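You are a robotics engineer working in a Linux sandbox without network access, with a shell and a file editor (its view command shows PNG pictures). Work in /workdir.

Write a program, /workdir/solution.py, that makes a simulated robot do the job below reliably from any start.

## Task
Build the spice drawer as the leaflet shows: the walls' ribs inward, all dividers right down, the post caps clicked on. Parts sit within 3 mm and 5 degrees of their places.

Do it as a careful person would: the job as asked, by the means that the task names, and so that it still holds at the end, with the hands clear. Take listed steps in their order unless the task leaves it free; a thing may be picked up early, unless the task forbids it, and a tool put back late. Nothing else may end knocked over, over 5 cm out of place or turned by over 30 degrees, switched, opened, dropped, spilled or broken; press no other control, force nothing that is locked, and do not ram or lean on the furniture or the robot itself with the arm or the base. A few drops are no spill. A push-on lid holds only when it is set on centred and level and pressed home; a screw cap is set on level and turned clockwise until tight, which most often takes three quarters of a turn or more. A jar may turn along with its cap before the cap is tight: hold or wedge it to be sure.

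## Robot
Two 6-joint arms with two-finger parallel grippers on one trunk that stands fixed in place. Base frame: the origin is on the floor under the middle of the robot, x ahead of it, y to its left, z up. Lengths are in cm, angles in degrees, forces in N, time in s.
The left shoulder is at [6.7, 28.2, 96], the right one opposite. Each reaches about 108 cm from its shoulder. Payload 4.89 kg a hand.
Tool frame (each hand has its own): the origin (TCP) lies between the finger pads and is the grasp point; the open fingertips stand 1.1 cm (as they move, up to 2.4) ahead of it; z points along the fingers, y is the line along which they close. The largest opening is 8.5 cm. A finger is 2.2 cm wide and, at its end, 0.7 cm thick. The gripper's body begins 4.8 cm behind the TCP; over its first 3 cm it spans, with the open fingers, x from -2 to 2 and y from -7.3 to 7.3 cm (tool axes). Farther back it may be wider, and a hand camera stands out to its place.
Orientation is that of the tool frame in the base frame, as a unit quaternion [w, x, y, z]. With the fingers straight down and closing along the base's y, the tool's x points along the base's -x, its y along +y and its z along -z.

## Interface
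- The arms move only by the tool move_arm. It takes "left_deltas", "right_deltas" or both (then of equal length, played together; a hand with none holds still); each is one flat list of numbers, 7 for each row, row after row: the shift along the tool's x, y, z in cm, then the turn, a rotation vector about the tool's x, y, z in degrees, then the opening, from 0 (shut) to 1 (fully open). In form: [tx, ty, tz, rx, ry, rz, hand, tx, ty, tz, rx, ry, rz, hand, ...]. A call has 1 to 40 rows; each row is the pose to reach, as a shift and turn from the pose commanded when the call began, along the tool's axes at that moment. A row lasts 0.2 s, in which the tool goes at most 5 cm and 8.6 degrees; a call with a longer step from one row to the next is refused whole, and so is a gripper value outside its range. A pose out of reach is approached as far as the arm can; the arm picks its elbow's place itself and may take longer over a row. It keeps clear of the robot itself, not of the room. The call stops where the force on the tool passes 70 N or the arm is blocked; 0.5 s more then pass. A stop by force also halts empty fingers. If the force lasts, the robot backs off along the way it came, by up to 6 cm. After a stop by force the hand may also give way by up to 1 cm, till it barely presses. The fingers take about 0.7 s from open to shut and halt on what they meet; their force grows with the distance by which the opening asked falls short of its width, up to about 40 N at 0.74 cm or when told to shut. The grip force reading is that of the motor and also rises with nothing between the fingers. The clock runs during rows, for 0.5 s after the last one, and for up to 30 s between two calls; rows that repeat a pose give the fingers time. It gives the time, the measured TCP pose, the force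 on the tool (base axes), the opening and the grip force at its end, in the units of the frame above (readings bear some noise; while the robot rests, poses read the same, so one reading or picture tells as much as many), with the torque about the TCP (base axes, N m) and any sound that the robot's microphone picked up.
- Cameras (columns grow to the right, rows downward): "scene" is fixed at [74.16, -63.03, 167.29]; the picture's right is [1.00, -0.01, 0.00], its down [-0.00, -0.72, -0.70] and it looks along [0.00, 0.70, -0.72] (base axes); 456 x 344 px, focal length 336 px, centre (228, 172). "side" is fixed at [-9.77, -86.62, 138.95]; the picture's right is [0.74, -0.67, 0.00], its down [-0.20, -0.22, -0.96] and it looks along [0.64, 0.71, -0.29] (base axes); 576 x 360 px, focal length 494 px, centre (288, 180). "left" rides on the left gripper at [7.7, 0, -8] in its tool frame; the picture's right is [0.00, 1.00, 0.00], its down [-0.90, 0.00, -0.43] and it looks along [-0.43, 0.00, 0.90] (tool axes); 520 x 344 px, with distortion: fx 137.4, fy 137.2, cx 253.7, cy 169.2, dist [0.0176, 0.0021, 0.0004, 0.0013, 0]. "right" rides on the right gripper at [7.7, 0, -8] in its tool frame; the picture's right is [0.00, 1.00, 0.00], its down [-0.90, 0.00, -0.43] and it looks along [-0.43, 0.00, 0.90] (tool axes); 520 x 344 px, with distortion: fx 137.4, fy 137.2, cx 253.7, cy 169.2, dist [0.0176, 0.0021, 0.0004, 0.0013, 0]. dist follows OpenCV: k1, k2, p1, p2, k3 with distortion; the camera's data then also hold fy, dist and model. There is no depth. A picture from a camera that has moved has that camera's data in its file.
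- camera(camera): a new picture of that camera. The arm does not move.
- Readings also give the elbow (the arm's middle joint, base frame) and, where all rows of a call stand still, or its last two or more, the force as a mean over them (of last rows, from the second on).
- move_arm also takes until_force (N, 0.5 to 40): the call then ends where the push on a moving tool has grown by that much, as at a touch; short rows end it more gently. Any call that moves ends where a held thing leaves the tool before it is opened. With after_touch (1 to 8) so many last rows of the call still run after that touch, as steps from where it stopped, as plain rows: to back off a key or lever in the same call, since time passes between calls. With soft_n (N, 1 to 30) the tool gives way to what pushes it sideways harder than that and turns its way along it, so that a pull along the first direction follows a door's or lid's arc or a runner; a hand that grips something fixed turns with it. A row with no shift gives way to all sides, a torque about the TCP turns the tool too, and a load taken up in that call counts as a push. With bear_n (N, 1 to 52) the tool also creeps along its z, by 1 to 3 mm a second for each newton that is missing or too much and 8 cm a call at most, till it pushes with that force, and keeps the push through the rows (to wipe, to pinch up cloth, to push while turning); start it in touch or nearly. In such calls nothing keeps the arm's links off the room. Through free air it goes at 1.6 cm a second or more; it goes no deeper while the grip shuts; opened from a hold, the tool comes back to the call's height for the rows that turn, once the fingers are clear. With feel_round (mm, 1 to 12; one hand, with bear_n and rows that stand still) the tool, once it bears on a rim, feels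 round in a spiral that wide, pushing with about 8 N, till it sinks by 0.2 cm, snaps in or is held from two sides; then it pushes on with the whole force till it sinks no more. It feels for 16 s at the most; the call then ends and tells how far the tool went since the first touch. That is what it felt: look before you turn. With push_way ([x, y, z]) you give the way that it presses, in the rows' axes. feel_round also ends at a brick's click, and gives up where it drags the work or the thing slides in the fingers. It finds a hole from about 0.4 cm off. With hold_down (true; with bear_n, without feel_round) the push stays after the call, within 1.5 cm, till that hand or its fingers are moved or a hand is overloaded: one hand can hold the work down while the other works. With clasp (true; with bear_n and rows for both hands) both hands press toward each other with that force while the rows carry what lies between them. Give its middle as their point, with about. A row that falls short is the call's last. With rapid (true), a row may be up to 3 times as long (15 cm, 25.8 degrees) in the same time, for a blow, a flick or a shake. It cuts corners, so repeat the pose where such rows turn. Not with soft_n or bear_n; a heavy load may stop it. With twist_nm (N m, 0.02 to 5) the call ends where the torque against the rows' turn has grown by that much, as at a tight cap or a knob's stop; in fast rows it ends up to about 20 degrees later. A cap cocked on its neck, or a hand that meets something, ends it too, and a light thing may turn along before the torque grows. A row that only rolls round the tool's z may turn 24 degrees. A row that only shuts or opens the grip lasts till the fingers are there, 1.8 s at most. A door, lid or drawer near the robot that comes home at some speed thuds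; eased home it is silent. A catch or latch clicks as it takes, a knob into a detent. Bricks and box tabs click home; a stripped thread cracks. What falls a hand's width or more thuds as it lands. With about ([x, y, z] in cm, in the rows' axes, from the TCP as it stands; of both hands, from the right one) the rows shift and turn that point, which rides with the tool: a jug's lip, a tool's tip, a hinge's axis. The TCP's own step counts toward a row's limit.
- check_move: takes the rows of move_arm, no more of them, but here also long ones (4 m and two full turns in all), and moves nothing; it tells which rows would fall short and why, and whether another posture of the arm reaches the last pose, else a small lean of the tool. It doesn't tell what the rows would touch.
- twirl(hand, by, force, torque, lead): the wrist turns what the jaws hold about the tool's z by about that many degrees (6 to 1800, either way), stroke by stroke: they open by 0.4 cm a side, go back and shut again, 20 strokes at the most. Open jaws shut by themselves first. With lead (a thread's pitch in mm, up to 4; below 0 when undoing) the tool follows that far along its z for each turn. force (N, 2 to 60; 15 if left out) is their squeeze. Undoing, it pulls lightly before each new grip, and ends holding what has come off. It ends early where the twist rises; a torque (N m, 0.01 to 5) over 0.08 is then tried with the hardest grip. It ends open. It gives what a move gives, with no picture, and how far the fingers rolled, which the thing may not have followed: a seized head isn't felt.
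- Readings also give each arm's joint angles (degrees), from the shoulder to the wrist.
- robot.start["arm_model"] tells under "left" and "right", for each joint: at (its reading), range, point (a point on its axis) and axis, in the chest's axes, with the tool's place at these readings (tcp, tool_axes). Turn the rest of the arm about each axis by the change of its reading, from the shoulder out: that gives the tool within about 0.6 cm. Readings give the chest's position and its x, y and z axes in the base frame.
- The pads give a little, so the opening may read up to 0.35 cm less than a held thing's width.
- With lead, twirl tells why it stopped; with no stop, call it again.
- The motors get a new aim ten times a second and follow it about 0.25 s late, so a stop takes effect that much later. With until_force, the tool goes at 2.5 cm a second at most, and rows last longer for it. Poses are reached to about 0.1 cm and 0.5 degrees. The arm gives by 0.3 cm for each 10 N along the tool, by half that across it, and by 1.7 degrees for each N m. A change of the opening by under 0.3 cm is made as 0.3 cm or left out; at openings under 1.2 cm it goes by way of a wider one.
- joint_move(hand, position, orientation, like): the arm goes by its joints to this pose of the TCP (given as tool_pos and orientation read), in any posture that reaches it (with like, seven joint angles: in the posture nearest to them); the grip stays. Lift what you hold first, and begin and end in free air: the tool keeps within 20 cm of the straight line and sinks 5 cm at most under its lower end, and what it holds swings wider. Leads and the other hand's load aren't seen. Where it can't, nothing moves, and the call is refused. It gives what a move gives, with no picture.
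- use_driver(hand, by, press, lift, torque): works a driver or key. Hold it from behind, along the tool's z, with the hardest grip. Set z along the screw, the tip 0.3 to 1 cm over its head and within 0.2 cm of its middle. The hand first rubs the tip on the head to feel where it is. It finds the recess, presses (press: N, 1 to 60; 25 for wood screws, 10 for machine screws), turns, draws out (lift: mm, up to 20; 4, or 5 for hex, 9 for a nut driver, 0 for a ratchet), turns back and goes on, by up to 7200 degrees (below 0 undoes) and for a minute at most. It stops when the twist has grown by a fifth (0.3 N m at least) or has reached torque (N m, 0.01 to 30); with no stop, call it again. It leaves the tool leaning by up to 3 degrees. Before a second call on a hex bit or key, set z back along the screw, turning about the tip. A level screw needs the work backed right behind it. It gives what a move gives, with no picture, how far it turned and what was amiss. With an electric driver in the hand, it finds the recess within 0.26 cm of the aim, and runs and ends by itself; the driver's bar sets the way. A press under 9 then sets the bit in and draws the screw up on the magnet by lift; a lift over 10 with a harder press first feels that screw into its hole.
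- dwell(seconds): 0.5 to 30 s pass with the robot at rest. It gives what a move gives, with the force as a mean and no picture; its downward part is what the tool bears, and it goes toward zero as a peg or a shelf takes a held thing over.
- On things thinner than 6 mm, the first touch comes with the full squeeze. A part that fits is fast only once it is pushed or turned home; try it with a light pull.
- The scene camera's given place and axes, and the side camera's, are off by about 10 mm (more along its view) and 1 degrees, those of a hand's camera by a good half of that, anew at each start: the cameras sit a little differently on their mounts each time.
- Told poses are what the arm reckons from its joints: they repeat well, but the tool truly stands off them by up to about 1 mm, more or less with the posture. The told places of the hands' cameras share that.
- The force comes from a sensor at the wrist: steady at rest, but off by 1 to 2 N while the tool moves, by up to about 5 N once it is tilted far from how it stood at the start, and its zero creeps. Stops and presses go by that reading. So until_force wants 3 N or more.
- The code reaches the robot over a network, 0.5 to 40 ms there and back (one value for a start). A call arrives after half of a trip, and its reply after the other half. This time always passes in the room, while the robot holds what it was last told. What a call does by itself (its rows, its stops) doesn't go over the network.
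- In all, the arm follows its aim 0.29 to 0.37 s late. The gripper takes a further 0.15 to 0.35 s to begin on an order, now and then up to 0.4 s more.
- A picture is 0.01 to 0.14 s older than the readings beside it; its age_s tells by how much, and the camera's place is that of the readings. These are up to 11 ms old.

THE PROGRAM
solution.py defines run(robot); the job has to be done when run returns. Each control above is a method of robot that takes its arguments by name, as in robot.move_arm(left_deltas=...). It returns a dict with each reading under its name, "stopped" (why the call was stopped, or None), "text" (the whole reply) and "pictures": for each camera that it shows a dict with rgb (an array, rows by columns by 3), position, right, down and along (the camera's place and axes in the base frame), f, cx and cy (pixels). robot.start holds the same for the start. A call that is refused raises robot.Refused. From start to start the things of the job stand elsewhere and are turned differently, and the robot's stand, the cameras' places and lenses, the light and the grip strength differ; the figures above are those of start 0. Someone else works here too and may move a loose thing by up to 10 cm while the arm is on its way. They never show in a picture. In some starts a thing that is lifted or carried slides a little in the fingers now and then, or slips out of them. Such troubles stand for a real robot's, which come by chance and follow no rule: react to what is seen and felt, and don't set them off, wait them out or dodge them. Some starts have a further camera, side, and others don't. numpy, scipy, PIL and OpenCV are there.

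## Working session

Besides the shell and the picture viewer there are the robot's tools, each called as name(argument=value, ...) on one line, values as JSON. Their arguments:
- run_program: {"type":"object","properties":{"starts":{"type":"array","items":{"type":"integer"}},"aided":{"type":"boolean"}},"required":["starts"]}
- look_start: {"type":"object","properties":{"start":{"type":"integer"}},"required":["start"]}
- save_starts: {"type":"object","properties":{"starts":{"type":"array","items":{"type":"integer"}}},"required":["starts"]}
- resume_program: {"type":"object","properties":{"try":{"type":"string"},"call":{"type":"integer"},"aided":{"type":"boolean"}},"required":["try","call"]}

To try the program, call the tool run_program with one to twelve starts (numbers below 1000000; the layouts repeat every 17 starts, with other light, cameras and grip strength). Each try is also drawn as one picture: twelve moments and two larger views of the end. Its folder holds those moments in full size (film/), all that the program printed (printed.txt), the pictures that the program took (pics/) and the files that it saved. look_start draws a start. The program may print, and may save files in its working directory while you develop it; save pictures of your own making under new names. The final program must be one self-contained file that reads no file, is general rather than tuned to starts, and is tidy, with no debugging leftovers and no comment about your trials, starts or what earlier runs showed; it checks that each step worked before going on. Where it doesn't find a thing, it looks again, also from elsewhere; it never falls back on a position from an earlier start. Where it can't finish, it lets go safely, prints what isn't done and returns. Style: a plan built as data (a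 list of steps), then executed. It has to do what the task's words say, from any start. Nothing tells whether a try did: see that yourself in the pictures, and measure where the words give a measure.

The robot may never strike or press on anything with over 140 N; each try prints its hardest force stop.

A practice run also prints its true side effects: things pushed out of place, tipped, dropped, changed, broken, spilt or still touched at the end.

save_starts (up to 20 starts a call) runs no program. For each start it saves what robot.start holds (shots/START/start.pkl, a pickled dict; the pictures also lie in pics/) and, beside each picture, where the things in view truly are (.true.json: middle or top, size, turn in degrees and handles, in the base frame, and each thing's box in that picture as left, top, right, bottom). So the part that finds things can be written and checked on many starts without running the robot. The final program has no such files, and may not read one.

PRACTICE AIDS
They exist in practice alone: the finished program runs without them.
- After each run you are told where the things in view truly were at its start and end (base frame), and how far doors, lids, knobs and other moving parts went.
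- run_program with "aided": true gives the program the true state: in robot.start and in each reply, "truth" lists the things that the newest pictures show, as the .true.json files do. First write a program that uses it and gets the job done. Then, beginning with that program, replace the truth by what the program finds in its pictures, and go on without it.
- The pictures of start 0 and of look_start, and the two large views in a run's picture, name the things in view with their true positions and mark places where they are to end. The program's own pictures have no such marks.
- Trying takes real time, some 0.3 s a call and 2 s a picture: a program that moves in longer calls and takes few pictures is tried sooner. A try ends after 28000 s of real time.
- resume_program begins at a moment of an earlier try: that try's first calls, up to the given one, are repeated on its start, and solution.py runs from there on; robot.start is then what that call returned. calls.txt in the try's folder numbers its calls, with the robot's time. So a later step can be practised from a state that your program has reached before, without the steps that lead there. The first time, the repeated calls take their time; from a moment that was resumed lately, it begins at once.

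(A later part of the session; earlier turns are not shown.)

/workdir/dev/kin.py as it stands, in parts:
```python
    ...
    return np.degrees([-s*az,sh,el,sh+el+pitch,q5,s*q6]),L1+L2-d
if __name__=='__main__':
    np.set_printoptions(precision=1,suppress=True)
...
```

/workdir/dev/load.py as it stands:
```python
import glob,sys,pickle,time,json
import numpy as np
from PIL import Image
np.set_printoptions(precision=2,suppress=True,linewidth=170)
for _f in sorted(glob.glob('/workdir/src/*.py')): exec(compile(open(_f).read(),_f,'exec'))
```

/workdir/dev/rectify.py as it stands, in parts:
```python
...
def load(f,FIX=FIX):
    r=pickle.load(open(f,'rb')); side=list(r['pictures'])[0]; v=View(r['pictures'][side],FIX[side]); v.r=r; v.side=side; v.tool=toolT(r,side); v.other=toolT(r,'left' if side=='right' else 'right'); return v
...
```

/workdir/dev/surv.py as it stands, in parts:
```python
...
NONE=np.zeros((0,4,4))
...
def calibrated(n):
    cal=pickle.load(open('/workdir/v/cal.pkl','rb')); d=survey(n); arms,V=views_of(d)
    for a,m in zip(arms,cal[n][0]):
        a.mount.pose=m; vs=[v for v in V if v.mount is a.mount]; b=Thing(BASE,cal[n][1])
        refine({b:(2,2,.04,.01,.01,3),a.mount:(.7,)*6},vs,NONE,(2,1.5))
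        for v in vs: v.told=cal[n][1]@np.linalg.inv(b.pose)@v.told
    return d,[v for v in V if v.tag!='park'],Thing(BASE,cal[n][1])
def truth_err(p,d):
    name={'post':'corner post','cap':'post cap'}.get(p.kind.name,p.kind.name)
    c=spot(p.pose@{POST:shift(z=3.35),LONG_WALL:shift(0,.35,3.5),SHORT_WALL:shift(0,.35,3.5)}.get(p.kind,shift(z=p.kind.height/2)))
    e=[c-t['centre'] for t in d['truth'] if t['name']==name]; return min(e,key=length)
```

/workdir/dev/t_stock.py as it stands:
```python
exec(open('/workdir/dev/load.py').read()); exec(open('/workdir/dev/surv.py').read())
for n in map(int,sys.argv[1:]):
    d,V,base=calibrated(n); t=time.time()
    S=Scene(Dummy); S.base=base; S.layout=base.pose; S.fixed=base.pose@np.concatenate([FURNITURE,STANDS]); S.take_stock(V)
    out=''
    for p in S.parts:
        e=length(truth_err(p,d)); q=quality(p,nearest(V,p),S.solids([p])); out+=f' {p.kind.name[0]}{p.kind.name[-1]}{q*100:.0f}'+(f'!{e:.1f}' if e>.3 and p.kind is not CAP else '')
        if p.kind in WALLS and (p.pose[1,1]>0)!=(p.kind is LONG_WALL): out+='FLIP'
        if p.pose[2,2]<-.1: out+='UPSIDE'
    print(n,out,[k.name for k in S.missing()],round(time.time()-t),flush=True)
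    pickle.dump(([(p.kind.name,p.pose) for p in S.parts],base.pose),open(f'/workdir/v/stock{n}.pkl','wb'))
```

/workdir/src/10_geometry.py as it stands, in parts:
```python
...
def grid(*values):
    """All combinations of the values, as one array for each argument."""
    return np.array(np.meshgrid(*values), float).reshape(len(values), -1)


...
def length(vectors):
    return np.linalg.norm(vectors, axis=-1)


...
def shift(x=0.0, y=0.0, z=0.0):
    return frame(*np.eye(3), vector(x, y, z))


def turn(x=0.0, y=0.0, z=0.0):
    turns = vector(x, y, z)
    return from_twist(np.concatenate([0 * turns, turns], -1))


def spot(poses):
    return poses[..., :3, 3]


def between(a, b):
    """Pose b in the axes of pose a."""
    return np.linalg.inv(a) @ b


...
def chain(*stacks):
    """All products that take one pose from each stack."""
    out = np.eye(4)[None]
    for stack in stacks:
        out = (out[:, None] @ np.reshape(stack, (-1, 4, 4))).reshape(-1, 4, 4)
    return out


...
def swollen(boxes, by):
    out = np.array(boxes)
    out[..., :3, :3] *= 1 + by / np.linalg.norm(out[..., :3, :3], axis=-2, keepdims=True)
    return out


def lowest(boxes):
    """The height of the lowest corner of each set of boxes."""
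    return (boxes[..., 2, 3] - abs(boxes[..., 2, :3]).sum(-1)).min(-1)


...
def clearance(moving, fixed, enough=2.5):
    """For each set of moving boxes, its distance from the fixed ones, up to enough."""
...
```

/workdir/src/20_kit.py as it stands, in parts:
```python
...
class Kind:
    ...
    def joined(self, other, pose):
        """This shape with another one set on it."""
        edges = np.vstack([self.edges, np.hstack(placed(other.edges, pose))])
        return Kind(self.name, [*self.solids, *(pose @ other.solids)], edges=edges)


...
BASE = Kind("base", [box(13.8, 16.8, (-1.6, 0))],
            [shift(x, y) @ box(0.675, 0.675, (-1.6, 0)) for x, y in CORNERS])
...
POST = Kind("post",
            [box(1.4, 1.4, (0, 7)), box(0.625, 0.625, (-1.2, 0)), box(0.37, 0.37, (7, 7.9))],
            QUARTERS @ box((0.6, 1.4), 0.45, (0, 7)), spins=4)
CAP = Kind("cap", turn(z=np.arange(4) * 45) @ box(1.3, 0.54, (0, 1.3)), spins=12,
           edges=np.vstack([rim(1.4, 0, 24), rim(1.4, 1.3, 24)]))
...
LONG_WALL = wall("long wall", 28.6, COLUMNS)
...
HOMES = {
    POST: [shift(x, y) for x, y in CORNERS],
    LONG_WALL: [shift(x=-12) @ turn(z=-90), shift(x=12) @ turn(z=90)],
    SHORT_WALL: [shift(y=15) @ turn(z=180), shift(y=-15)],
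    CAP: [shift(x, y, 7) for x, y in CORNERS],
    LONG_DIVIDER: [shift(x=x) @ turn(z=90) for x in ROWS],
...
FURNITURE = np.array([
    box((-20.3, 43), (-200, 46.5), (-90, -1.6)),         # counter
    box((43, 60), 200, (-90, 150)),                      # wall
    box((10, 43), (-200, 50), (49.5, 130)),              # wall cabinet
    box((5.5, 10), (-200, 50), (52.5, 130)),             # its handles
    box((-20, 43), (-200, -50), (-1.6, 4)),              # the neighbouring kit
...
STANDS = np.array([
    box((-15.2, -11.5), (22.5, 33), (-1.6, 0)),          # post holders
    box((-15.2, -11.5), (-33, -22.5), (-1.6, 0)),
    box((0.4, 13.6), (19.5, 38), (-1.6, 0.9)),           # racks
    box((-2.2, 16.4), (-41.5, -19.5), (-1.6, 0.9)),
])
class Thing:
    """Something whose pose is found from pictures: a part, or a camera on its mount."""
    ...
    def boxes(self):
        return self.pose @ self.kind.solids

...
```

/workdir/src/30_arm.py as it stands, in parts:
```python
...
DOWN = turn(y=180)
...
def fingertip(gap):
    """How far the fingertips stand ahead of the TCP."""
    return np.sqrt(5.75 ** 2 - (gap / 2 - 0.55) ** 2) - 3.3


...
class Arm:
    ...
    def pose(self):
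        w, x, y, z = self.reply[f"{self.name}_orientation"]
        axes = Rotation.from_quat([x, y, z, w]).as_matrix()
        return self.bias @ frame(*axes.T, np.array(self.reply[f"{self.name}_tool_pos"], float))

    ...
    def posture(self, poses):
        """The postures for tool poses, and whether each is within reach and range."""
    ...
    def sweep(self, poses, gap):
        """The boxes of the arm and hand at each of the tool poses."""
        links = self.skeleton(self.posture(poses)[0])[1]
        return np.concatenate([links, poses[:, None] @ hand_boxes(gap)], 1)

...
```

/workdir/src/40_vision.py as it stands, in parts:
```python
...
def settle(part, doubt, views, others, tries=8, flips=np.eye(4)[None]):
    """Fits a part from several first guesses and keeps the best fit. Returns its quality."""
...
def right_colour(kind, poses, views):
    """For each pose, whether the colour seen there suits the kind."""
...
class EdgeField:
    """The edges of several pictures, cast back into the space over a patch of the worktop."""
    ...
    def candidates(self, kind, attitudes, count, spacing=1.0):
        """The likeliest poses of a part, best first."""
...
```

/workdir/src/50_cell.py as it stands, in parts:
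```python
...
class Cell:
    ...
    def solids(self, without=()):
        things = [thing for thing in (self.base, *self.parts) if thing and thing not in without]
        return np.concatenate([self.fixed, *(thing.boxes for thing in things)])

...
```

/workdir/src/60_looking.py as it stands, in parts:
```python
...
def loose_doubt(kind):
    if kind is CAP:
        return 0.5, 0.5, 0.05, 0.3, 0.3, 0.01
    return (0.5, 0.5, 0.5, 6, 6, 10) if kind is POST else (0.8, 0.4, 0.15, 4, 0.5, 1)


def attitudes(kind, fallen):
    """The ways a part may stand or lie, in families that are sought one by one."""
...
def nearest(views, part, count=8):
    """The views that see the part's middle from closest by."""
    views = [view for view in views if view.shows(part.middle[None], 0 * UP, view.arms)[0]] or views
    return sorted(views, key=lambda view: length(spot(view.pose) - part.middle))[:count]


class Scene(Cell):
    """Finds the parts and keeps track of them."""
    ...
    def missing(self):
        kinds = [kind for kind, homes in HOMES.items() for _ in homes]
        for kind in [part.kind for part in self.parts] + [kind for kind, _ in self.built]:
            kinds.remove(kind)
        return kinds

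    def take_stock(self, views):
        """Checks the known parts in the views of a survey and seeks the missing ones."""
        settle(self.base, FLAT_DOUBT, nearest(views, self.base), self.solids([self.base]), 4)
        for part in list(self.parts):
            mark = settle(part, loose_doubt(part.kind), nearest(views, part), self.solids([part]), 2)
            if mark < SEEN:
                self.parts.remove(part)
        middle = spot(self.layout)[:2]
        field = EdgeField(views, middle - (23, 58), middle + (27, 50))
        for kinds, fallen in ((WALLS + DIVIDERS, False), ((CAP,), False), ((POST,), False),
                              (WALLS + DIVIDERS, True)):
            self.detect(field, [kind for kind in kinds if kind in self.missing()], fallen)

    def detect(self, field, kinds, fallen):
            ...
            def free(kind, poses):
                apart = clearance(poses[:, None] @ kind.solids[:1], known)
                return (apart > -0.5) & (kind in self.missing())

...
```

```bash
cd /workdir; cat > dev/t_miss.py <<'E'
exec(open('/workdir/dev/load.py').read()); exec(open('/workdir/dev/surv.py').read())
KINDS={k.name:k for k in HOMES}
for n in map(int,sys.argv[1:]):
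    d,V,base=calibrated(n); parts,b=pickle.load(open(f'v/stock{n}.pkl','rb'))
    S=Scene(Dummy); S.base=base; S.layout=base.pose; S.fixed=base.pose@np.concatenate([FURNITURE,STANDS])
    S.parts=[Thing(KINDS[k],p) for k,p in parts]; S.parts=[p for p in S.parts if p.kind is not POST or length(truth_err(p,d))<1]
    tr=[t for t in d['truth'] if t['name']=='corner post' and min(length(p.middle-t['centre']) for p in S.parts if p.kind is POST)>1][0]
    middle=spot(S.layout)[:2]; field=EdgeField(V,middle-(23,58),middle+(27,50))
    known=np.concatenate([S.layout@FURNITURE,S.base.boxes,*(p.boxes for p in S.parts)])
    print(n,tr['centre'],tr['tilt'],tr['yaw'])
    for f,att in enumerate(attitudes(POST,False)):
        P=field.candidates(POST,att,400); col=right_colour(POST,P,V); ap=clearance(P[:,None]@POST.solids[:1],known)
        ok=col&(ap>-.5); rank=np.cumsum(ok)
        for i in np.nonzero(length(spot(P@shift(z=3.35))-tr['centre'])<2.5)[0][:2]:
            p=Thing(POST,P[i]); q1=settle(p,loose_doubt(POST),nearest(V,p,6),S.solids(),1); e1=length(truth_err(p,d))
            p=Thing(POST,P[i]); q=settle(p,loose_doubt(POST),nearest(V,p,6),S.solids(),6)
            print('  fam',f,'i',i,'rank',rank[i],col[i],round(ap[i],2),'axis',P[i,:3,2],'d',spot(P[i]@shift(z=3.35))-tr['centre'],f'q1 {q1:.2f} e {e1:.2f} q6 {q:.2f} e {length(truth_err(p,d)):.2f}',p.pose[:3,2],round(clearance(p.boxes[None,:1],known)[0],2))
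E
export OMP_NUM_THREADS=1 OPENBLAS_NUM_THREADS=1
(python dev/t_miss.py 1 3 > v/o1.txt &  python dev/t_miss.py 8 16 > v/o2.txt; wait); cat v/o1.txt v/o2.txt
```

```text
1 [67.1, 11.4, 93.3] 74 -138.0
  fam 1 i 121 rank 24 True 0.71 axis [ 0.31 -0.35  0.88] d [0.41 1.11 2.01] q1 0.11 e 1.76 q6 0.14 e 1.88 [ 0.4  -0.52  0.75] 0.63
  fam 2 i 0 rank 0 True -0.65 axis [ 0.63 -0.75  0.17] d [-0.14 -0.08 -0.34] q1 0.50 e 0.03 q6 0.50 e 0.03 [ 0.64 -0.72  0.28] -0.14
  fam 3 i 2 rank 0 True -1.25 axis [-0.81  0.59  0.  ] d [ 0.57  0.22 -0.9 ] q1 0.21 e 1.17 q6 0.24 e 1.04 [-0.74  0.67  0.01] -1.39
3 [68.9, 22.3, 93.3] 75 -162.0
  fam 1 i 15 rank 3 True 0.14 axis [ 0.15 -0.45  0.88] d [-0.11  0.19  2.01] q1 0.16 e 2.50 q6 0.21 e 1.85 [ 0.28 -0.51  0.81] -0.18
  fam 1 i 19 rank 6 True -0.07 axis [ 0.05 -0.47  0.88] d [-0.35  1.44  2.01] q1 0.16 e 2.47 q6 0.16 e 2.47 [ 0.14 -0.44  0.89] 0.04
  fam 2 i 3 rank 0 True -0.65 axis [ 0.34 -0.93  0.17] d [ 0.11  0.01 -0.34] q1 0.39 e 0.05 q6 0.39 e 0.07 [ 0.33 -0.9   0.28] -0.08
  fam 3 i 9 rank 0 True -0.8 axis [-0.31  0.95  0.  ] d [-0.04 -0.02 -0.1 ] q1 0.33 e 0.28 q6 0.34 e 0.29 [-0.32  0.91 -0.26] -0.06
8 [73.7, 28.8, 95.4] 26 -122.0
  fam 0 i 9 rank 1 True -0.46 axis [0. 0. 1.] d [0.89 0.66 0.15] q1 0.19 e 1.32 q6 0.21 e 1.71 [ 0.05 -0.09  1.  ] -1.05
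  fam 0 i 11 rank 3 True 0.3 axis [0. 0. 1.] d [-0.61 -1.09  0.55] q1 0.16 e 1.37 q6 0.16 e 1.37 [ 0.1  -0.03  0.99] 0.47
  fam 1 i 0 rank 0 True -0.6 axis [0.46 0.1  0.88] d [ 0.07 -0.1   0.03] q1 0.47 e 0.11 q6 0.47 e 0.11 [0.44 0.   0.9 ] -0.59
16 [68.6, 18.1, 95.1] 33 92.0
  fam 0 i 16 rank 5 True -0.22 axis [0. 0. 1.] d [ 0.17 -0.68  0.45] q1 0.15 e 0.66 q6 0.16 e 0.73 [0.11 0.01 0.99] -0.13
  fam 0 i 28 rank 11 True 1.2 axis [0. 0. 1.] d [-1.33 -0.43  0.45] q1 0.16 e 1.46 q6 0.17 e 1.34 [0.07 0.1  0.99] 0.73
  fam 1 i 0 rank 0 True -0.6 axis [0.46 0.1  0.88] d [ 0.11 -0.19  0.3 ] q1 0.50 e 0.17 q6 0.50 e 0.17 [0.54 0.08 0.84] -0.78
  fam 2 i 32 rank 0 True -1.63 axis [0.94 0.   0.34] d [ 0.53 -0.18 -1.64] q1 0.23 e 2.49 q6 0.25 e 3.10 [0.98 0.02 0.21] -1.84
```

```bash
cd /workdir; python - <<'E'
p='src/60_looking.py'; s=open(p).read()
s=s.replace('''                return (apart > -0.5) & (kind in self.missing())''','''                back = spot(between(self.layout, poses @ shift(z=kind.height / 2)))[:, 0]
                return (apart > min(-0.5, -0.35 * kind.width)) & (back < 22.3) & (kind in self.missing())''')
s=s.replace("middle + (27, 50)","middle + (24, 50)")
open(p,'w').write(s)
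E
export OMP_NUM_THREADS=1 OPENBLAS_NUM_THREADS=1
(python dev/t_stock.py 1 3 8 11 2 4 7 > v/o1.txt &  python dev/t_stock.py 13 15 16 9 12 14 > v/o2.txt; wait); cat v/o1.txt v/o2.txt
```

```text
1  cr72 cr68 cr65 cr64 lr56 lr54 sl63 ll54 lr52 sl58 ll43 cp67 cp64 cp64 cp59 pt49 pt49 pt46 pt46 [] 33
3  cr69 lr50 cr70 cr64 sl64 lr52 lr50 cr63 ll48 sl54 ll41 cp60 cp63 cp63 cp61 pt48 pt49 pt39 pt37 [] 38
8  cr71 lr57 cr67 cr67 cr62 ll55 lr56 lr52 sl58 sl52 ll46 cp70 cp66 cp64 cp60 pt49 pt49 pt46 pt47 [] 38
11  lr59 cr72 lr58 cr65 cr63 lr55 ll55 cr59!0.3 sl59 sl53 ll45 cp68 cp64 cp67 cp64 pt53 pt53 pt51 pt49 [] 36
2  cr62 lr54 cr66 lr53 cr60 lr53 ll47 cr54!0.3 sl50 sl48 ll39 cp60 cp58 cp56 cp52 pt49 pt45 pt45 pt44 [] 38
4  cr69 lr54 cr64 cr69 cr64 sl62 sl57 lr51 lr52 ll51 ll42 cp66 cp67 cp60 cp63 pt52 pt51 pt48 pt45 [] 35
7  cr65 cr64 cr67 lr53 cr61!0.5 sl59 lr51 lr50 ll49 sl48 ll41 cp69 cp61 cp66 cp59 pt47 pt46 pt45 pt44 [] 35
13  ll61 lr60 lr55 lr56 ll51 cr61 cr52 cr53 sl51 cr47!0.4 sl42 cp64 cp60 cp57 cp55 pt53 pt47 pt38 pt37 [] 30
15  cr74 cr69 cr68 cr70 lr58 sl64 sl60 lr54 ll54 lr53 ll39 cp69 cp68 cp66 cp67 pt55 pt52 pt51 pt48 [] 34
16  cr74 cr71 cr72 cr69 sl65 lr55 sl61 ll54 lr53 lr52 ll47 cp70 cp64 cp63 cp71 pt55 pt53 pt50 pt49 [] 39
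9  cr72 cr70 cr69 lr57 cr73 lr58 sl63 lr54 ll55 sl61 ll45 cp67 cp62 cp69 cp46 pt55 pt53 pt52 pt47 [] 37
12  lr61 lr61 cr67 lr58 ll58 cr61 sl60 cr66 ll50 sl55 cr56!0.5 cp72 cp68 cp67 cp63 pt58 pt53 pt47 pt47 [] 37
14  cr75 ll64 lr64 lr61 lr62 cr67 cr70 cr70 ll59 sl66 sl62 cp74 cp69 cp68 cp64 pt56 pt54 pt54 pt55 [] 37
```

```bash
cd /workdir; cat > src/65_grasping.py <<'E'
# ---------------------------------------------------------------------------------- grasping

APPROACH = 5.5


def headroom(kind, pose, solids):
    """How far a part has to rise from a pose to be clear of the solids."""
    rises = np.arange(2.5, 10.1, 0.5)
    clear = clearance(shift(z=rises)[:, None] @ pose @ kind.solids, solids) > 0.95
    return rises[np.argmax(clear)]


def awkwardness(arm, tools, opening, solids, rise):
    """For each tool pose, how hard it is to come in along the fingers and to rise from there."""
    ways = [*(tools @ shift(z=-back) for back in np.linspace(0, APPROACH, 4)),
            *(shift(z=up) @ tools for up in np.linspace(rise, 0, 3, endpoint=False))]
    angles, reached = arm.posture(np.array(ways))
    cost = np.where(reached.all(0), 8 * np.maximum(0.65 - angles[..., 2].min(0), 0), np.inf)
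    margins = np.r_[[0.5] * 4, [0] * 4, [0.3] * 8][:, None, None]
    for way in ways:
        left = np.isfinite(cost)
        if left.any():
            room = clearance(swollen(arm.sweep(way[left], opening), margins), solids, 0.6)
            cost[left] += np.where(room > 0.1, 0.25 / np.maximum(room, 0.1) - 0.4, np.inf)
    return cost


class Grasps:
    """The tool poses at which a kind of part can be gripped, in the part's axes, and what
    speaks against each."""

    def __init__(self, kind):
        if kind is POST:
            z, push, tilt = grid((5.8, 4.9, 4, 3, 2, 1.2), (1, 0.3), range(-90, 91, 15))
            x, flaws = 0, abs(tilt) / 60 + 1 - push + abs(z - 4.5) / 4
        elif kind is CAP:
            tilt, push = np.arange(-48, 49, 8), 0
            x = -np.sin(np.radians(tilt))
            z, flaws = 0.25 + 1.1 * abs(x), abs(tilt) / 30
        else:
            x, depth, tilt = grid(np.arange(-3, 4) * 2.91, (2.9, 1.8), range(-48, 49, 8))
            z, push = kind.height - depth, 0
            flaws = abs(tilt) / 30 + (x / 5.8) ** 2 + 2.9 - depth
        tools = shift(x, 0, z) @ turn(y=tilt) @ DOWN @ shift(z=push - fingertip(kind.width))
        self.tools = chain(kind.flips[::2], tools)
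        self.flaws = np.resize(flaws, len(self.tools))
        self.kind, self.opening = kind, kind.width + 1.2

    def costs(self, arm, pose, solids, wanted=True):
        """For each grasp, its cost with the part at a pose and the best spin of the part."""
        spins = self.kind.spins
        wanted = np.broadcast_to(wanted, len(self.tools))
        costs = np.full((len(spins), len(self.tools)), np.inf)
        costs[:, wanted] = awkwardness(
            arm, chain(pose, spins, self.tools[wanted]), self.opening,
            np.concatenate([solids, pose @ self.kind.solids]),
            headroom(self.kind, pose, solids)).reshape(len(spins), -1)
        return costs.min(0), spins[costs.argmin(0)]


GRASPS = {kind: Grasps(kind) for kind in HOMES}
E
cat > dev/t_plan.py <<'E'
exec(open('/workdir/dev/load.py').read()); exec(open('/workdir/dev/surv.py').read())
KINDS={k.name:k for k in HOMES}
def scene(n):
    parts,b=pickle.load(open(f'/workdir/v/stock{n}.pkl','rb'))
    S=Scene(Dummy); S.base=Thing(BASE,b); S.layout=b; S.fixed=b@np.concatenate([FURNITURE,STANDS]); S.parts=[Thing(KINDS[k],p) for k,p in parts]; return S
def desc(G,g):
    T=G.tools[g]@shift(z=fingertip(G.kind.width)); return f'{T[0,3]:.0f}/{T[2,3]:.1f}/{np.degrees(np.arctan2(-T[0,2],-T[2,2])):.0f}'
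def best(S,kind,pose,parts):
    G=GRASPS[kind]; out=(np.inf,None,None,None)
    for arm in S.arms:
        put=G.costs(arm,pose,S.solids())[0]+G.flaws
        for part in parts:
            c=put+G.costs(arm,part.pose,S.solids([part]),np.isfinite(put))[0] if np.isfinite(put).any() else put
            if c.min()<out[0]: out=(c.min(),arm,part,c.argmin())
    return out
if __name__=='__main__':
  slide=float(sys.argv[1])
  for n in map(int,sys.argv[2:]):
    S=scene(n); t=time.time(); line=f'{n} {spot(S.base.pose)[:2]} '
    caps=[p for p in S.parts if p.kind is CAP and between(S.base.pose,p.pose)[0,3]>14]
    for p in caps:
        T=S.base.pose@shift(0,4*np.sign(between(S.base.pose,p.pose)[1,3]+1e-3*caps.index(p))+0.0) if 0 else S.base.pose@shift(0,4-8*caps.index(p))
        c,arm,part,g=best(S,CAP,T,[p]); line+=f' stage:{c:.1f}'; p.pose=T
    for kind,homes in HOMES.items():
        line+=f'\n    {kind.name}:'
        for i,home in enumerate(homes):
            if kind is LONG_WALL and i==1: S.base.pose=shift(x=-slide)@S.base.pose; 
            if kind is LONG_WALL and i==1:
                for p in caps: p.pose=shift(x=-slide)@p.pose
            parts=[p for p in S.parts if p.kind is kind]
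            c,arm,part,g=best(S,kind,S.base.pose@home,parts)
            if part is None: line+=' NONE'; part=parts[0]
            else: line+=f' {arm.name[0]}{c:.1f}({desc(GRASPS[kind],g)})'
            S.parts.remove(part); S.base.kind=S.base.kind.joined(kind,home)
    print(line,round(time.time()-t),flush=True)
E
export OMP_NUM_THREADS=1 OPENBLAS_NUM_THREADS=1
(python dev/t_plan.py 0 1 3 8 11 2 4 7 > v/o1.txt &  python dev/t_plan.py 0 13 15 16 9 12 14 > v/o2.txt; wait); cat v/o1.txt v/o2.txt
```

```text
1 [82.3  -7.04]  stage:4.9 stage:3.4
    post: l1.1(0/4.9/-30) r1.4(1/5.1/-45) r1.7(1/4.6/-75) r2.4(0/5.6/-60)
    long wall: l1.4(-6/4.1/-0) NONE
    short wall: r2.5(3/5.2/24) r2.0(3/4.1/-0)
    cap: l1.9(-1/0.8/32) r1.5(0/0.7/-24) l1.9(0/0.2/-0) r1.9(0/0.2/-0)
    long divider: l3.8(6/3.2/24) r9.1(9/3.2/24) l2.4(-3/3.2/-16)
    cross divider: r1.9(-3/3.2/-8) r1.3(-3/2.1/-0) r2.1(-3/3.2/-16) r1.4(-3/2.1/-0) 2
3 [77.32  2.92]  stage:2.6 stage:inf
    post: l0.8(0/4.8/-15) r2.0(0/5.5/-15) r5.4(0/1.1/-60) r2.3(1/1.7/-75)
    long wall: l0.4(0/4.1/-0) NONE
    short wall: r3.8(3/5.2/24) r0.7(-3/4.1/0)
    cap: l1.1(0/0.6/-16) r1.1(-0/0.6/16) l0.7(0/0.2/-0) NONE
    long divider: l1.6(-3/3.2/-0) l2.4(0/3.2/-24) l1.3(0/3.2/-0)
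    cross divider: r1.9(-3/3.2/-8) r1.2(-3/2.1/-0) r2.1(-3/3.2/-16) r1.9(-3/3.2/-0) 2
8 [82.34  2.97]  stage:4.5 stage:inf
    post: l1.1(0/4.9/-30) r1.1(0/4.9/-30) r0.9(0/4.8/-15) l4.0(-0/5.5/15)
    long wall: l1.4(-6/4.1/-0) NONE
    short wall: r6.3(3/5.2/32) r4.6(-3/4.1/8)
    cap: l1.5(0/0.7/-24) r1.7(-0/0.7/24) r2.7(0/0.6/-16) NONE
    long divider: l2.2(0/3.2/-24) l6.0(-6/3.2/-24) l1.7(-3/3.2/-0)
    cross divider: r2.1(-3/3.2/-16) r2.0(-3/3.2/-8) r2.7(-3/3.2/-24) r2.0(-3/3.2/-8) 2
11 [82.25 -1.88]  stage:3.6 stage:4.3
    post: l1.1(-0/4.9/30) r1.1(0/4.9/-30) l0.6(0/4.8/-0) r0.6(0/4.8/-0)
    long wall: l1.4(-6/4.1/-0) NONE
    short wall: r3.9(3/5.2/24) NONE
    cap: l1.5(-0/0.7/24) r1.5(-0/0.7/24) l1.5(0/0.2/-0) NONE
    long divider: l2.5(-3/3.2/-24) l5.5(-6/3.2/-40) l1.8(0/3.2/-8)
    cross divider: r2.1(-3/3.2/-16) r1.9(-3/3.2/-8) r2.4(-3/3.2/-16) r2.3(-3/3.2/-0) 3
2 [77.3   2.92]  stage:2.8 stage:2.8
    post: l0.8(0/4.8/-15) r0.8(-0/4.8/15) l0.6(0/4.8/-0) r0.6(0/4.8/-0)
    long wall: l0.4(0/4.1/-0) NONE
    short wall: r3.7(3/5.2/24) r0.7(-3/4.1/0)
    cap: l1.1(0/0.6/-16) r1.1(-0/0.6/16) r2.3(0/0.4/-8) l2.5(0/0.4/-8)
    long divider: l1.6(-3/3.2/-0) l2.4(0/3.2/-24) l1.6(0/3.2/-0)
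    cross divider: r1.9(-3/3.2/-8) r1.6(-3/3.2/-0) r2.3(-3/3.2/-16) r1.9(-3/3.2/-0) 3
4 [77.28  2.87]  stage:3.4 stage:3.3
    post: l0.8(0/4.8/-15) r0.8(-0/4.8/15) l0.6(0/4.8/-0) r2.3(1/1.7/-75)
    long wall: l0.4(0/4.1/-0) NONE
    short wall: r3.7(3/5.2/24) r0.7(-3/4.1/0)
    cap: l1.1(0/0.6/-16) r1.1(-0/0.6/16) r2.0(0/0.4/-8) l2.3(-0/0.4/8)
    long divider: l1.6(-3/3.2/-0) l2.4(0/3.2/-24) l1.4(0/3.2/-0)
    cross divider: r1.9(-3/3.2/-8) r1.4(3/2.1/-0) r2.2(-3/3.2/-16) r1.6(-3/3.2/-0) 3
7 [82.26  7.94]  stage:4.1 stage:3.4
    post: l1.1(0/4.9/-30) r1.1(0/4.9/-30) l0.6(0/4.8/-0) NONE
    long wall: l1.4(0/4.1/-0) NONE
    short wall: NONE r12.4(-6/5.2/8)
    cap: l1.5(0/0.7/-24) r1.9(-1/0.8/32) r4.5(0/0.6/-16) NONE
    long divider: l1.9(0/3.2/-16) l4.5(-3/3.2/-24) l1.6(-3/3.2/-0)
    cross divider: r2.5(3/3.2/24) r2.1(-3/3.2/-16) r5.2(-3/3.2/-24) r2.6(-3/3.2/-8) 2
13 [77.37 12.91]  stage:2.7 stage:3.0
    post: l0.8(0/4.8/-15) l1.1(0/4.9/-30) l0.6(0/4.8/-0) NONE
    long wall: l0.4(0/4.1/-0) NONE
    short wall: NONE r1.9(-3/4.1/0)
    cap: l0.9(0/0.4/-8) r1.5(-0/0.7/24) l1.8(0/0.2/-0) r2.0(0/0.2/-0)
    long divider: l1.4(0/3.2/-0) l2.0(-3/3.2/-8) l1.6(0/3.2/-0)
    cross divider: l2.5(3/3.2/24) r2.2(-3/3.2/-16) l3.5(-3/3.2/-24) r2.4(-3/3.2/-8) 3
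15 [77.27  3.  ]  stage:3.0 stage:3.2
    post: l0.8(0/4.8/-15) r0.8(-0/4.8/15) l0.6(0/4.8/-0) l1.7(0/4.6/-30)
    long wall: l0.4(0/4.1/-0) NONE
    short wall: r3.8(3/5.2/24) r0.7(-3/4.1/0)
    cap: l1.1(0/0.6/-16) r1.1(-0/0.6/16) r2.5(-0/0.4/8) NONE
    long divider: l1.6(-3/3.2/-0) l2.5(0/3.2/-24) l1.4(0/3.2/-0)
    cross divider: r1.9(-3/3.2/-8) r1.5(3/2.1/-0) r2.1(-3/3.2/-16) r1.5(-3/2.1/-0) 3
16 [77.28 -7.07]  stage:2.9 stage:3.6
    post: l1.1(-0/4.9/30) r0.8(0/4.8/-15) r0.6(0/4.8/-0) l2.0(0/4.9/-30)
    long wall: l0.4(0/4.1/-0) r7.1(-6/5.2/-48)
    short wall: r2.1(3/5.2/16) r0.6(-3/4.1/-0)
    cap: l1.5(-0/0.7/24) r1.1(0/0.6/-16) NONE NONE
    long divider: l2.1(-3/3.2/-16) l4.3(-6/3.2/-24) l1.6(-3/3.2/-0)
    cross divider: r1.6(-3/3.2/-0) r1.6(-3/3.2/-0) r1.9(-3/2.1/-0) r1.6(-3/3.2/-0) 3
9 [77.38  2.9 ]  stage:2.8 stage:3.0
    post: l0.8(0/4.8/-15) r0.8(-0/4.8/15) r0.8(-0/4.8/15) NONE
    long wall: l0.4(0/4.1/-0) NONE
    short wall: r3.8(3/5.2/24) r0.6(-3/4.1/0)
    cap: l1.1(0/0.6/-16) r1.1(-0/0.6/16) l0.9(0/0.2/-0) NONE
    long divider: l1.6(-3/3.2/-0) l2.4(0/3.2/-24) l1.5(0/3.2/-0)
    cross divider: r1.9(-3/3.2/-8) r1.4(3/2.1/-0) r2.1(-3/3.2/-16) r1.6(-3/3.2/-0) 3
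12 [82.35 12.98]  stage:4.4 stage:3.3
    post: l0.8(0/4.8/-15) l1.3(-1/5.1/45) r2.1(0/4.8/-60) r4.1(0/2.0/-90)
    long wall: l1.4(-6/4.1/0) NONE
    short wall: NONE NONE
    cap: l1.3(0/0.6/-16) r2.1(-1/0.8/32) l1.9(0/0.2/-0) r1.9(0/0.2/-0)
    long divider: l1.6(0/3.2/-8) l3.8(-3/3.2/-24) l1.6(-3/3.2/-0)
    cross divider: l3.7(-3/3.2/-24) r2.8(-3/3.2/-24) NONE r3.3(-3/3.2/-16) 2
14 [77.21  2.89]  stage:2.5 stage:inf
    post: l0.8(0/4.8/-15) r0.8(0/4.8/-15) r2.2(1/4.6/-75) NONE
    long wall: l0.4(0/4.1/-0) NONE
    short wall: r3.7(3/5.2/24) r0.7(-3/4.1/0)
    cap: l1.1(0/0.6/-16) r1.1(-0/0.6/16) r1.3(0/0.4/-8) NONE
    long divider: l1.6(-3/3.2/-0) l2.3(0/3.2/-24) l1.3(0/3.2/-0)
    cross divider: r1.9(-3/3.2/-8) r1.4(-3/2.1/-0) r2.1(-3/3.2/-16) r1.5(3/2.1/-0) 3
```

```bash
cd /workdir; cat > dev/t_plan.py <<'E'
exec(open('/workdir/dev/load.py').read()); exec(open('/workdir/dev/surv.py').read())
from scipy.optimize import linear_sum_assignment
KINDS={k.name:k for k in HOMES}
def scene(n):
    parts,b=pickle.load(open(f'/workdir/v/stock{n}.pkl','rb'))
    S=Scene(Dummy); S.base=Thing(BASE,b); S.layout=b; S.fixed=b@np.concatenate([FURNITURE,STANDS]); S.parts=[Thing(KINDS[k],p) for k,p in parts]; return S
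def desc(G,g):
    T=G.tools[g]@shift(z=fingertip(G.kind.width)); return f'{T[0,3]:.0f}/{T[2,3]:.1f}/{np.degrees(np.arctan2(-T[0,2],-T[2,2])):.0f}'
def best(S,kind,poses,parts):
    G=GRASPS[kind]
    put=np.array([[G.costs(arm,pose,S.solids())[0]+G.flaws for arm in S.arms] for pose in poses])
    take=np.array([[G.costs(arm,p.pose,S.solids([p]))[0] for arm in S.arms] for p in parts])
    tot=put[:,None]+take
    j=linear_sum_assignment(np.minimum(tot.min((2,3)),50))[1][0]
    a,g=np.unravel_index(tot[0,j].argmin(),tot.shape[2:])
    return tot[0,j,a,g],S.arms[a],parts[j],g,take[j].min(),put[0].min()
if __name__=='__main__':
  X=float(sys.argv[1])
  for n in map(int,sys.argv[2:]):
    S=scene(n); t=time.time(); line=f'{n} {spot(S.base.pose)[:2].round()} '
    caps=[p for p in S.parts if p.kind is CAP and between(S.base.pose,p.pose)[0,3]>14]
    def slide(x,y=0):
        d=shift(x-S.base.pose[0,3],y+S.layout[1,3]-S.base.pose[1,3]); S.base.pose=d@S.base.pose
        for p in caps: p.pose=d@p.pose
    for p in caps:
        T=S.base.pose@shift(0,4-8*caps.index(p))
        c,arm,part,g,tk,pt=best(S,CAP,[T],[p]); line+=f' st:{c:.1f}'+(f'{spot(between(S.layout,p.pose)).round(1)}' if c>50 else ''); p.pose=T
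    for kind,homes in HOMES.items():
        line+=f' | '
        for i,home in enumerate(homes):
            if kind is LONG_WALL and i==1: slide(X,np.clip(-S.layout[1,3],-1.8,1.8))
            if kind is CAP and i==0: slide(S.layout[0,3]-4)
            parts=[p for p in S.parts if p.kind is kind]
            c,arm,part,g,tk,pt=best(S,kind,[S.base.pose@h for h in homes[i:]],parts)
            line+=f' {arm.name[0]}{c:.1f}'+(f'({desc(GRASPS[kind],g)})' if 3<c<50 else f'[{tk:.0f},{pt:.0f}]' if c>50 else '')
            S.parts.remove(part); S.base.kind=S.base.kind.joined(kind,home)
    print(line,round(time.time()-t),flush=True)
E
export OMP_NUM_THREADS=1 OPENBLAS_NUM_THREADS=1
(python dev/t_plan.py 70 1 3 8 11 2 4 7 13 15 16 9 12 14 > v/o1.txt &  python dev/t_plan.py 73 1 3 8 11 7 13 16 12  > v/o2.txt; wait); cat v/o1.txt; echo; cat v/o2.txt
```

```text
1 [82. -7.]  st:4.9 st:3.4 |  r2.4 r1.4 l0.6 r1.7 |  l1.4 linf[0,1] |  r1.0 r0.7 |  l1.5 r1.1 l1.9 r1.9 |  l2.5 r4.3(-6/3.2/-32) l1.9 |  r1.4 r1.3 r1.9 r1.4 6
3 [77.  3.]  st:2.6 st:inf[ 18.1 -17.4  -1.8] |  l0.8 r2.0 r5.4(0/1.1/-60) r2.3 |  l0.4 linf[0,2] |  r2.1 r0.7 |  l0.9 linf[inf,1] l0.7 r0.7 |  l1.3 l1.9 l1.3 |  r1.2 r1.4 r2.2 r1.2 6
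8 [82.  3.]  st:4.5 st:inf[18.3  8.2 -1.9] |  l1.1 r1.1 l4.0(-0/5.5/15) r0.6 |  l1.4 linf[0,2] |  r2.1 r0.6 |  l1.1 linf[inf,1] l0.7 r2.4 |  l1.6 l2.7 l1.7 |  r2.1 r1.3 r2.3 r1.6 6
11 [82. -2.]  st:3.6 st:4.3 |  l1.1 r1.1 l0.6 r0.6 |  l1.4 linf[0,2] |  r2.1 r0.6 |  linf[inf,1] r1.1 l1.5 r0.7 |  l1.9 l3.6(-3/3.2/-24) l1.6 |  r2.6 r1.7 r2.1 r1.5 5
2 [77.  3.]  st:2.8 st:2.8 |  l0.8 r0.8 l0.6 r0.6 |  l0.4 linf[0,2] |  r2.1 r0.6 |  l2.5 r2.3 l0.7 l0.7 |  l1.3 l1.9 l1.6 |  r1.7 r1.9 r1.9 r1.6 5
4 [77.  3.]  st:3.4 st:3.3 |  l0.8 r0.8 l0.6 r2.3 |  l0.4 linf[0,2] |  r2.1 r0.6 |  l2.3 r2.0 l0.7 l0.7 |  l1.4 l1.9 l1.3 |  r1.5 r1.6 r1.9 r1.4 6
7 [82.  8.]  st:4.1 st:3.4 |  l1.1 r1.1 l0.6 linf[0,0] |  l1.4 l6.7(6/4.1/-8) |  r2.5 r0.6 |  l1.1 linf[inf,1] l0.7 r2.5 |  l1.6 l2.2 l1.6 |  r2.1 r1.9 r2.8 r2.6 4
13 [77. 13.]  st:2.7 st:3.0 |  l0.8 linf[inf,1] l0.6 r0.6 |  l0.4 l2.1 |  r5.1(3/5.2/32) r0.6 |  l1.9 r2.5 l0.7 l0.7 |  l1.5 l1.6 l1.6 |  r2.2 r2.4 l2.5 r1.7 6
15 [77.  3.]  st:3.0 st:3.2 |  l0.8 r1.7 l0.6 r0.6 |  l0.4 linf[0,2] |  r2.1 r0.6 |  linf[inf,1] r2.5 l0.7 l0.7 |  l1.4 l1.9 l1.4 |  r1.5 r1.6 r1.9 r1.5 5
16 [77. -7.]  st:2.9 st:3.6 |  l2.0 r0.8 l0.6 r0.6 |  l0.4 r6.3(-6/5.2/-40) |  r1.0 r0.6 |  linf[inf,1] linf[inf,1] l0.7 r0.7 |  l1.8 l2.5 l1.4 |  r1.6 r1.6 r1.6 r1.6 7
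9 [77.  3.]  st:2.8 st:3.0 |  linf[inf,1] r0.8 l0.6 r0.6 |  l0.4 linf[0,2] |  r2.1 r0.6 |  l1.0 linf[inf,1] l0.7 l0.7 |  l1.3 l1.9 l1.5 |  r1.4 r1.6 r1.9 r1.5 6
12 [82. 13.]  st:4.4 st:3.3 |  l0.8 r2.3 l0.6 r4.1(0/2.0/-90) |  l1.4 l3.1(0/4.1/-0) |  r5.2(3/5.2/24) r0.8 |  l2.2 r1.6 l0.7 r1.9 |  l1.6 l1.9 l1.6 |  r2.8 r2.5 l3.7(-3/3.2/-24) r3.0 4
14 [77.  3.]  st:2.5 st:inf[ 17.4 -16.9  -1.8] |  linf[inf,1] r0.8 r2.2 l0.6 |  l0.4 linf[0,2] |  r2.1 r0.6 |  l0.9 linf[inf,1] l0.7 r1.2 |  l1.3 l1.9 l1.3 |  r1.4 r1.4 r1.9 r1.4 5

1 [82. -7.]  st:4.9 st:3.4 |  r2.4 r1.4 l0.6 r1.7 |  l1.4 linf[0,2] |  r1.8 r0.6 |  l1.5 r1.1 l1.9 r1.9 |  l2.5 r4.3(-6/3.2/-32) l1.9 |  r1.4 r1.3 r1.9 r1.4 7
3 [77.  3.]  st:2.6 st:inf[ 18.1 -17.4  -1.8] |  l0.8 r2.0 r5.4(0/1.1/-60) r2.3 |  l0.4 linf[0,3] |  r2.5 r0.7 |  l0.9 linf[inf,1] l0.7 r0.7 |  l1.3 l1.9 l1.3 |  r1.2 r1.4 r2.2 r1.2 5
8 [82.  3.]  st:4.5 st:inf[18.3  8.2 -1.9] |  l1.1 r1.1 l4.0(-0/5.5/15) r0.6 |  l1.4 linf[0,3] |  r2.5 r0.6 |  l1.1 linf[inf,1] l0.7 r2.4 |  l1.6 l2.7 l1.7 |  r2.1 r1.3 r2.3 r1.6 5
11 [82. -2.]  st:3.6 st:4.3 |  l1.1 r1.1 l0.6 r0.6 |  l1.4 linf[0,3] |  r2.1 r0.6 |  linf[inf,1] r1.1 l1.5 r0.7 |  l1.9 l3.6(-3/3.2/-24) l1.6 |  r2.6 r1.7 r2.1 r1.5 5
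7 [82.  8.]  st:4.1 st:3.4 |  l1.1 r1.1 l0.6 linf[0,0] |  l1.4 linf[0,2] |  r3.5(3/5.2/24) r0.6 |  l1.1 linf[inf,1] l0.7 r2.5 |  l1.6 l2.2 l1.6 |  r2.1 r1.9 r2.8 r2.6 5
13 [77. 13.]  st:2.7 st:3.0 |  l0.8 linf[inf,1] l0.6 r0.6 |  l0.4 l5.5(0/4.1/8) |  r6.4(3/5.2/32) r0.7 |  l1.9 r2.5 l0.7 l0.7 |  l1.5 l1.6 l1.6 |  r2.2 r2.4 l2.5 r1.7 5
16 [77. -7.]  st:2.9 st:3.6 |  l2.0 r0.8 l0.6 r0.6 |  l0.4 r6.3(-6/5.2/-40) |  r1.9 r0.6 |  linf[inf,1] linf[inf,1] l0.7 r0.7 |  l1.8 l2.5 l1.4 |  r1.6 r1.6 r1.6 r1.6 5
12 [82. 13.]  st:4.4 st:3.3 |  l0.8 r2.3 l0.6 r4.1(0/2.0/-90) |  l1.4 linf[0,2] |  r6.9(3/5.2/32) r0.9 |  l2.2 r1.6 l0.7 r1.9 |  l1.6 l1.9 l1.6 |  r2.8 r2.5 l3.7(-3/3.2/-24) r3.0 4
```

```bash
cd /workdir; cat > dev/t_plan2.py <<'E'
__name__='x'; exec(open('/workdir/dev/t_plan.py').read())
for n in LAY:
    S=scene(n)
    for p in S.parts:
        if p.kind in (POST,CAP):
            G=GRASPS[p.kind]; c=np.array([G.costs(a,p.pose,S.solids([p]))[0] for a in S.arms])
            if c.min()>3:
                o=[(round(float(clearance(p.boxes[None],q.boxes)[0]),2),q.kind.name) for q in S.parts+[S.base] if q is not p]+[(round(float(clearance(p.boxes[None],S.fixed[k:k+1])[0]),2),k) for k in range(1,len(S.fixed))]
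                print(n,p.kind.name,round(c.min(),1),spot(between(S.layout,p.pose@shift(z=p.kind.height/2))),p.pose[:3,2],'low',round(lowest(p.boxes)-91,2),[x for x in o if x[0]<2.4])
E
python dev/t_plan2.py
```

```text
3 cap inf [ 18.13 -17.37  -1.2 ] [ 0. -0.  1.] low -0.24 [(1.39, 10)]
3 cap inf [-11.22  36.86  -1.28] [ 0. -0.  1.] low -0.33 []
7 cap inf [-8.01 40.76 -1.27] [0.   0.01 1.  ] low -0.33 []
8 cap inf [-6.25 41.6  -1.26] [ 0. -0.  1.] low -0.3 []
8 cap inf [18.35  8.24 -1.21] [0. 0. 1.] low -0.27 []
9 cap inf [ -8.35 -38.11  -1.24] [0. 0. 1.] low -0.3 []
9 post inf [-6.43 23.11 -0.19] [1.   0.04 0.01] low -0.04 [(-0.03, 'long divider'), (0.16, 'long divider'), (0.34, 7)]
11 cap inf [ -9.73 -40.74  -1.26] [0. 0. 1.] low -0.34 []
13 post inf [-5.83 23.25 -0.19] [ 1.   -0.02  0.01] low -0.02 [(0.06, 'long divider'), (-0.05, 'long divider'), (0.96, 7), (1.82, 9)]
14 cap inf [-10.87  41.36  -1.23] [-0. -0.  1.] low -0.32 []
14 cap inf [ 17.37 -16.9   -1.16] [ 0. -0.  1.] low -0.22 [(2.26, 'base'), (1.3, 10)]
14 post inf [-9.24 19.1  -0.24] [ 0.97 -0.24 -0.  ] low -0.08 [(1.23, 'long divider'), (0.11, 'base'), (1.21, 7)]
15 cap inf [-5.73 41.71 -1.25] [0.   0.01 1.  ] low -0.32 []
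16 cap inf [-6.24 41.32 -1.26] [0. 0. 1.] low -0.3 []
16 cap inf [-10.83 -42.38  -1.23] [0. 0. 1.] low -0.27 []
```

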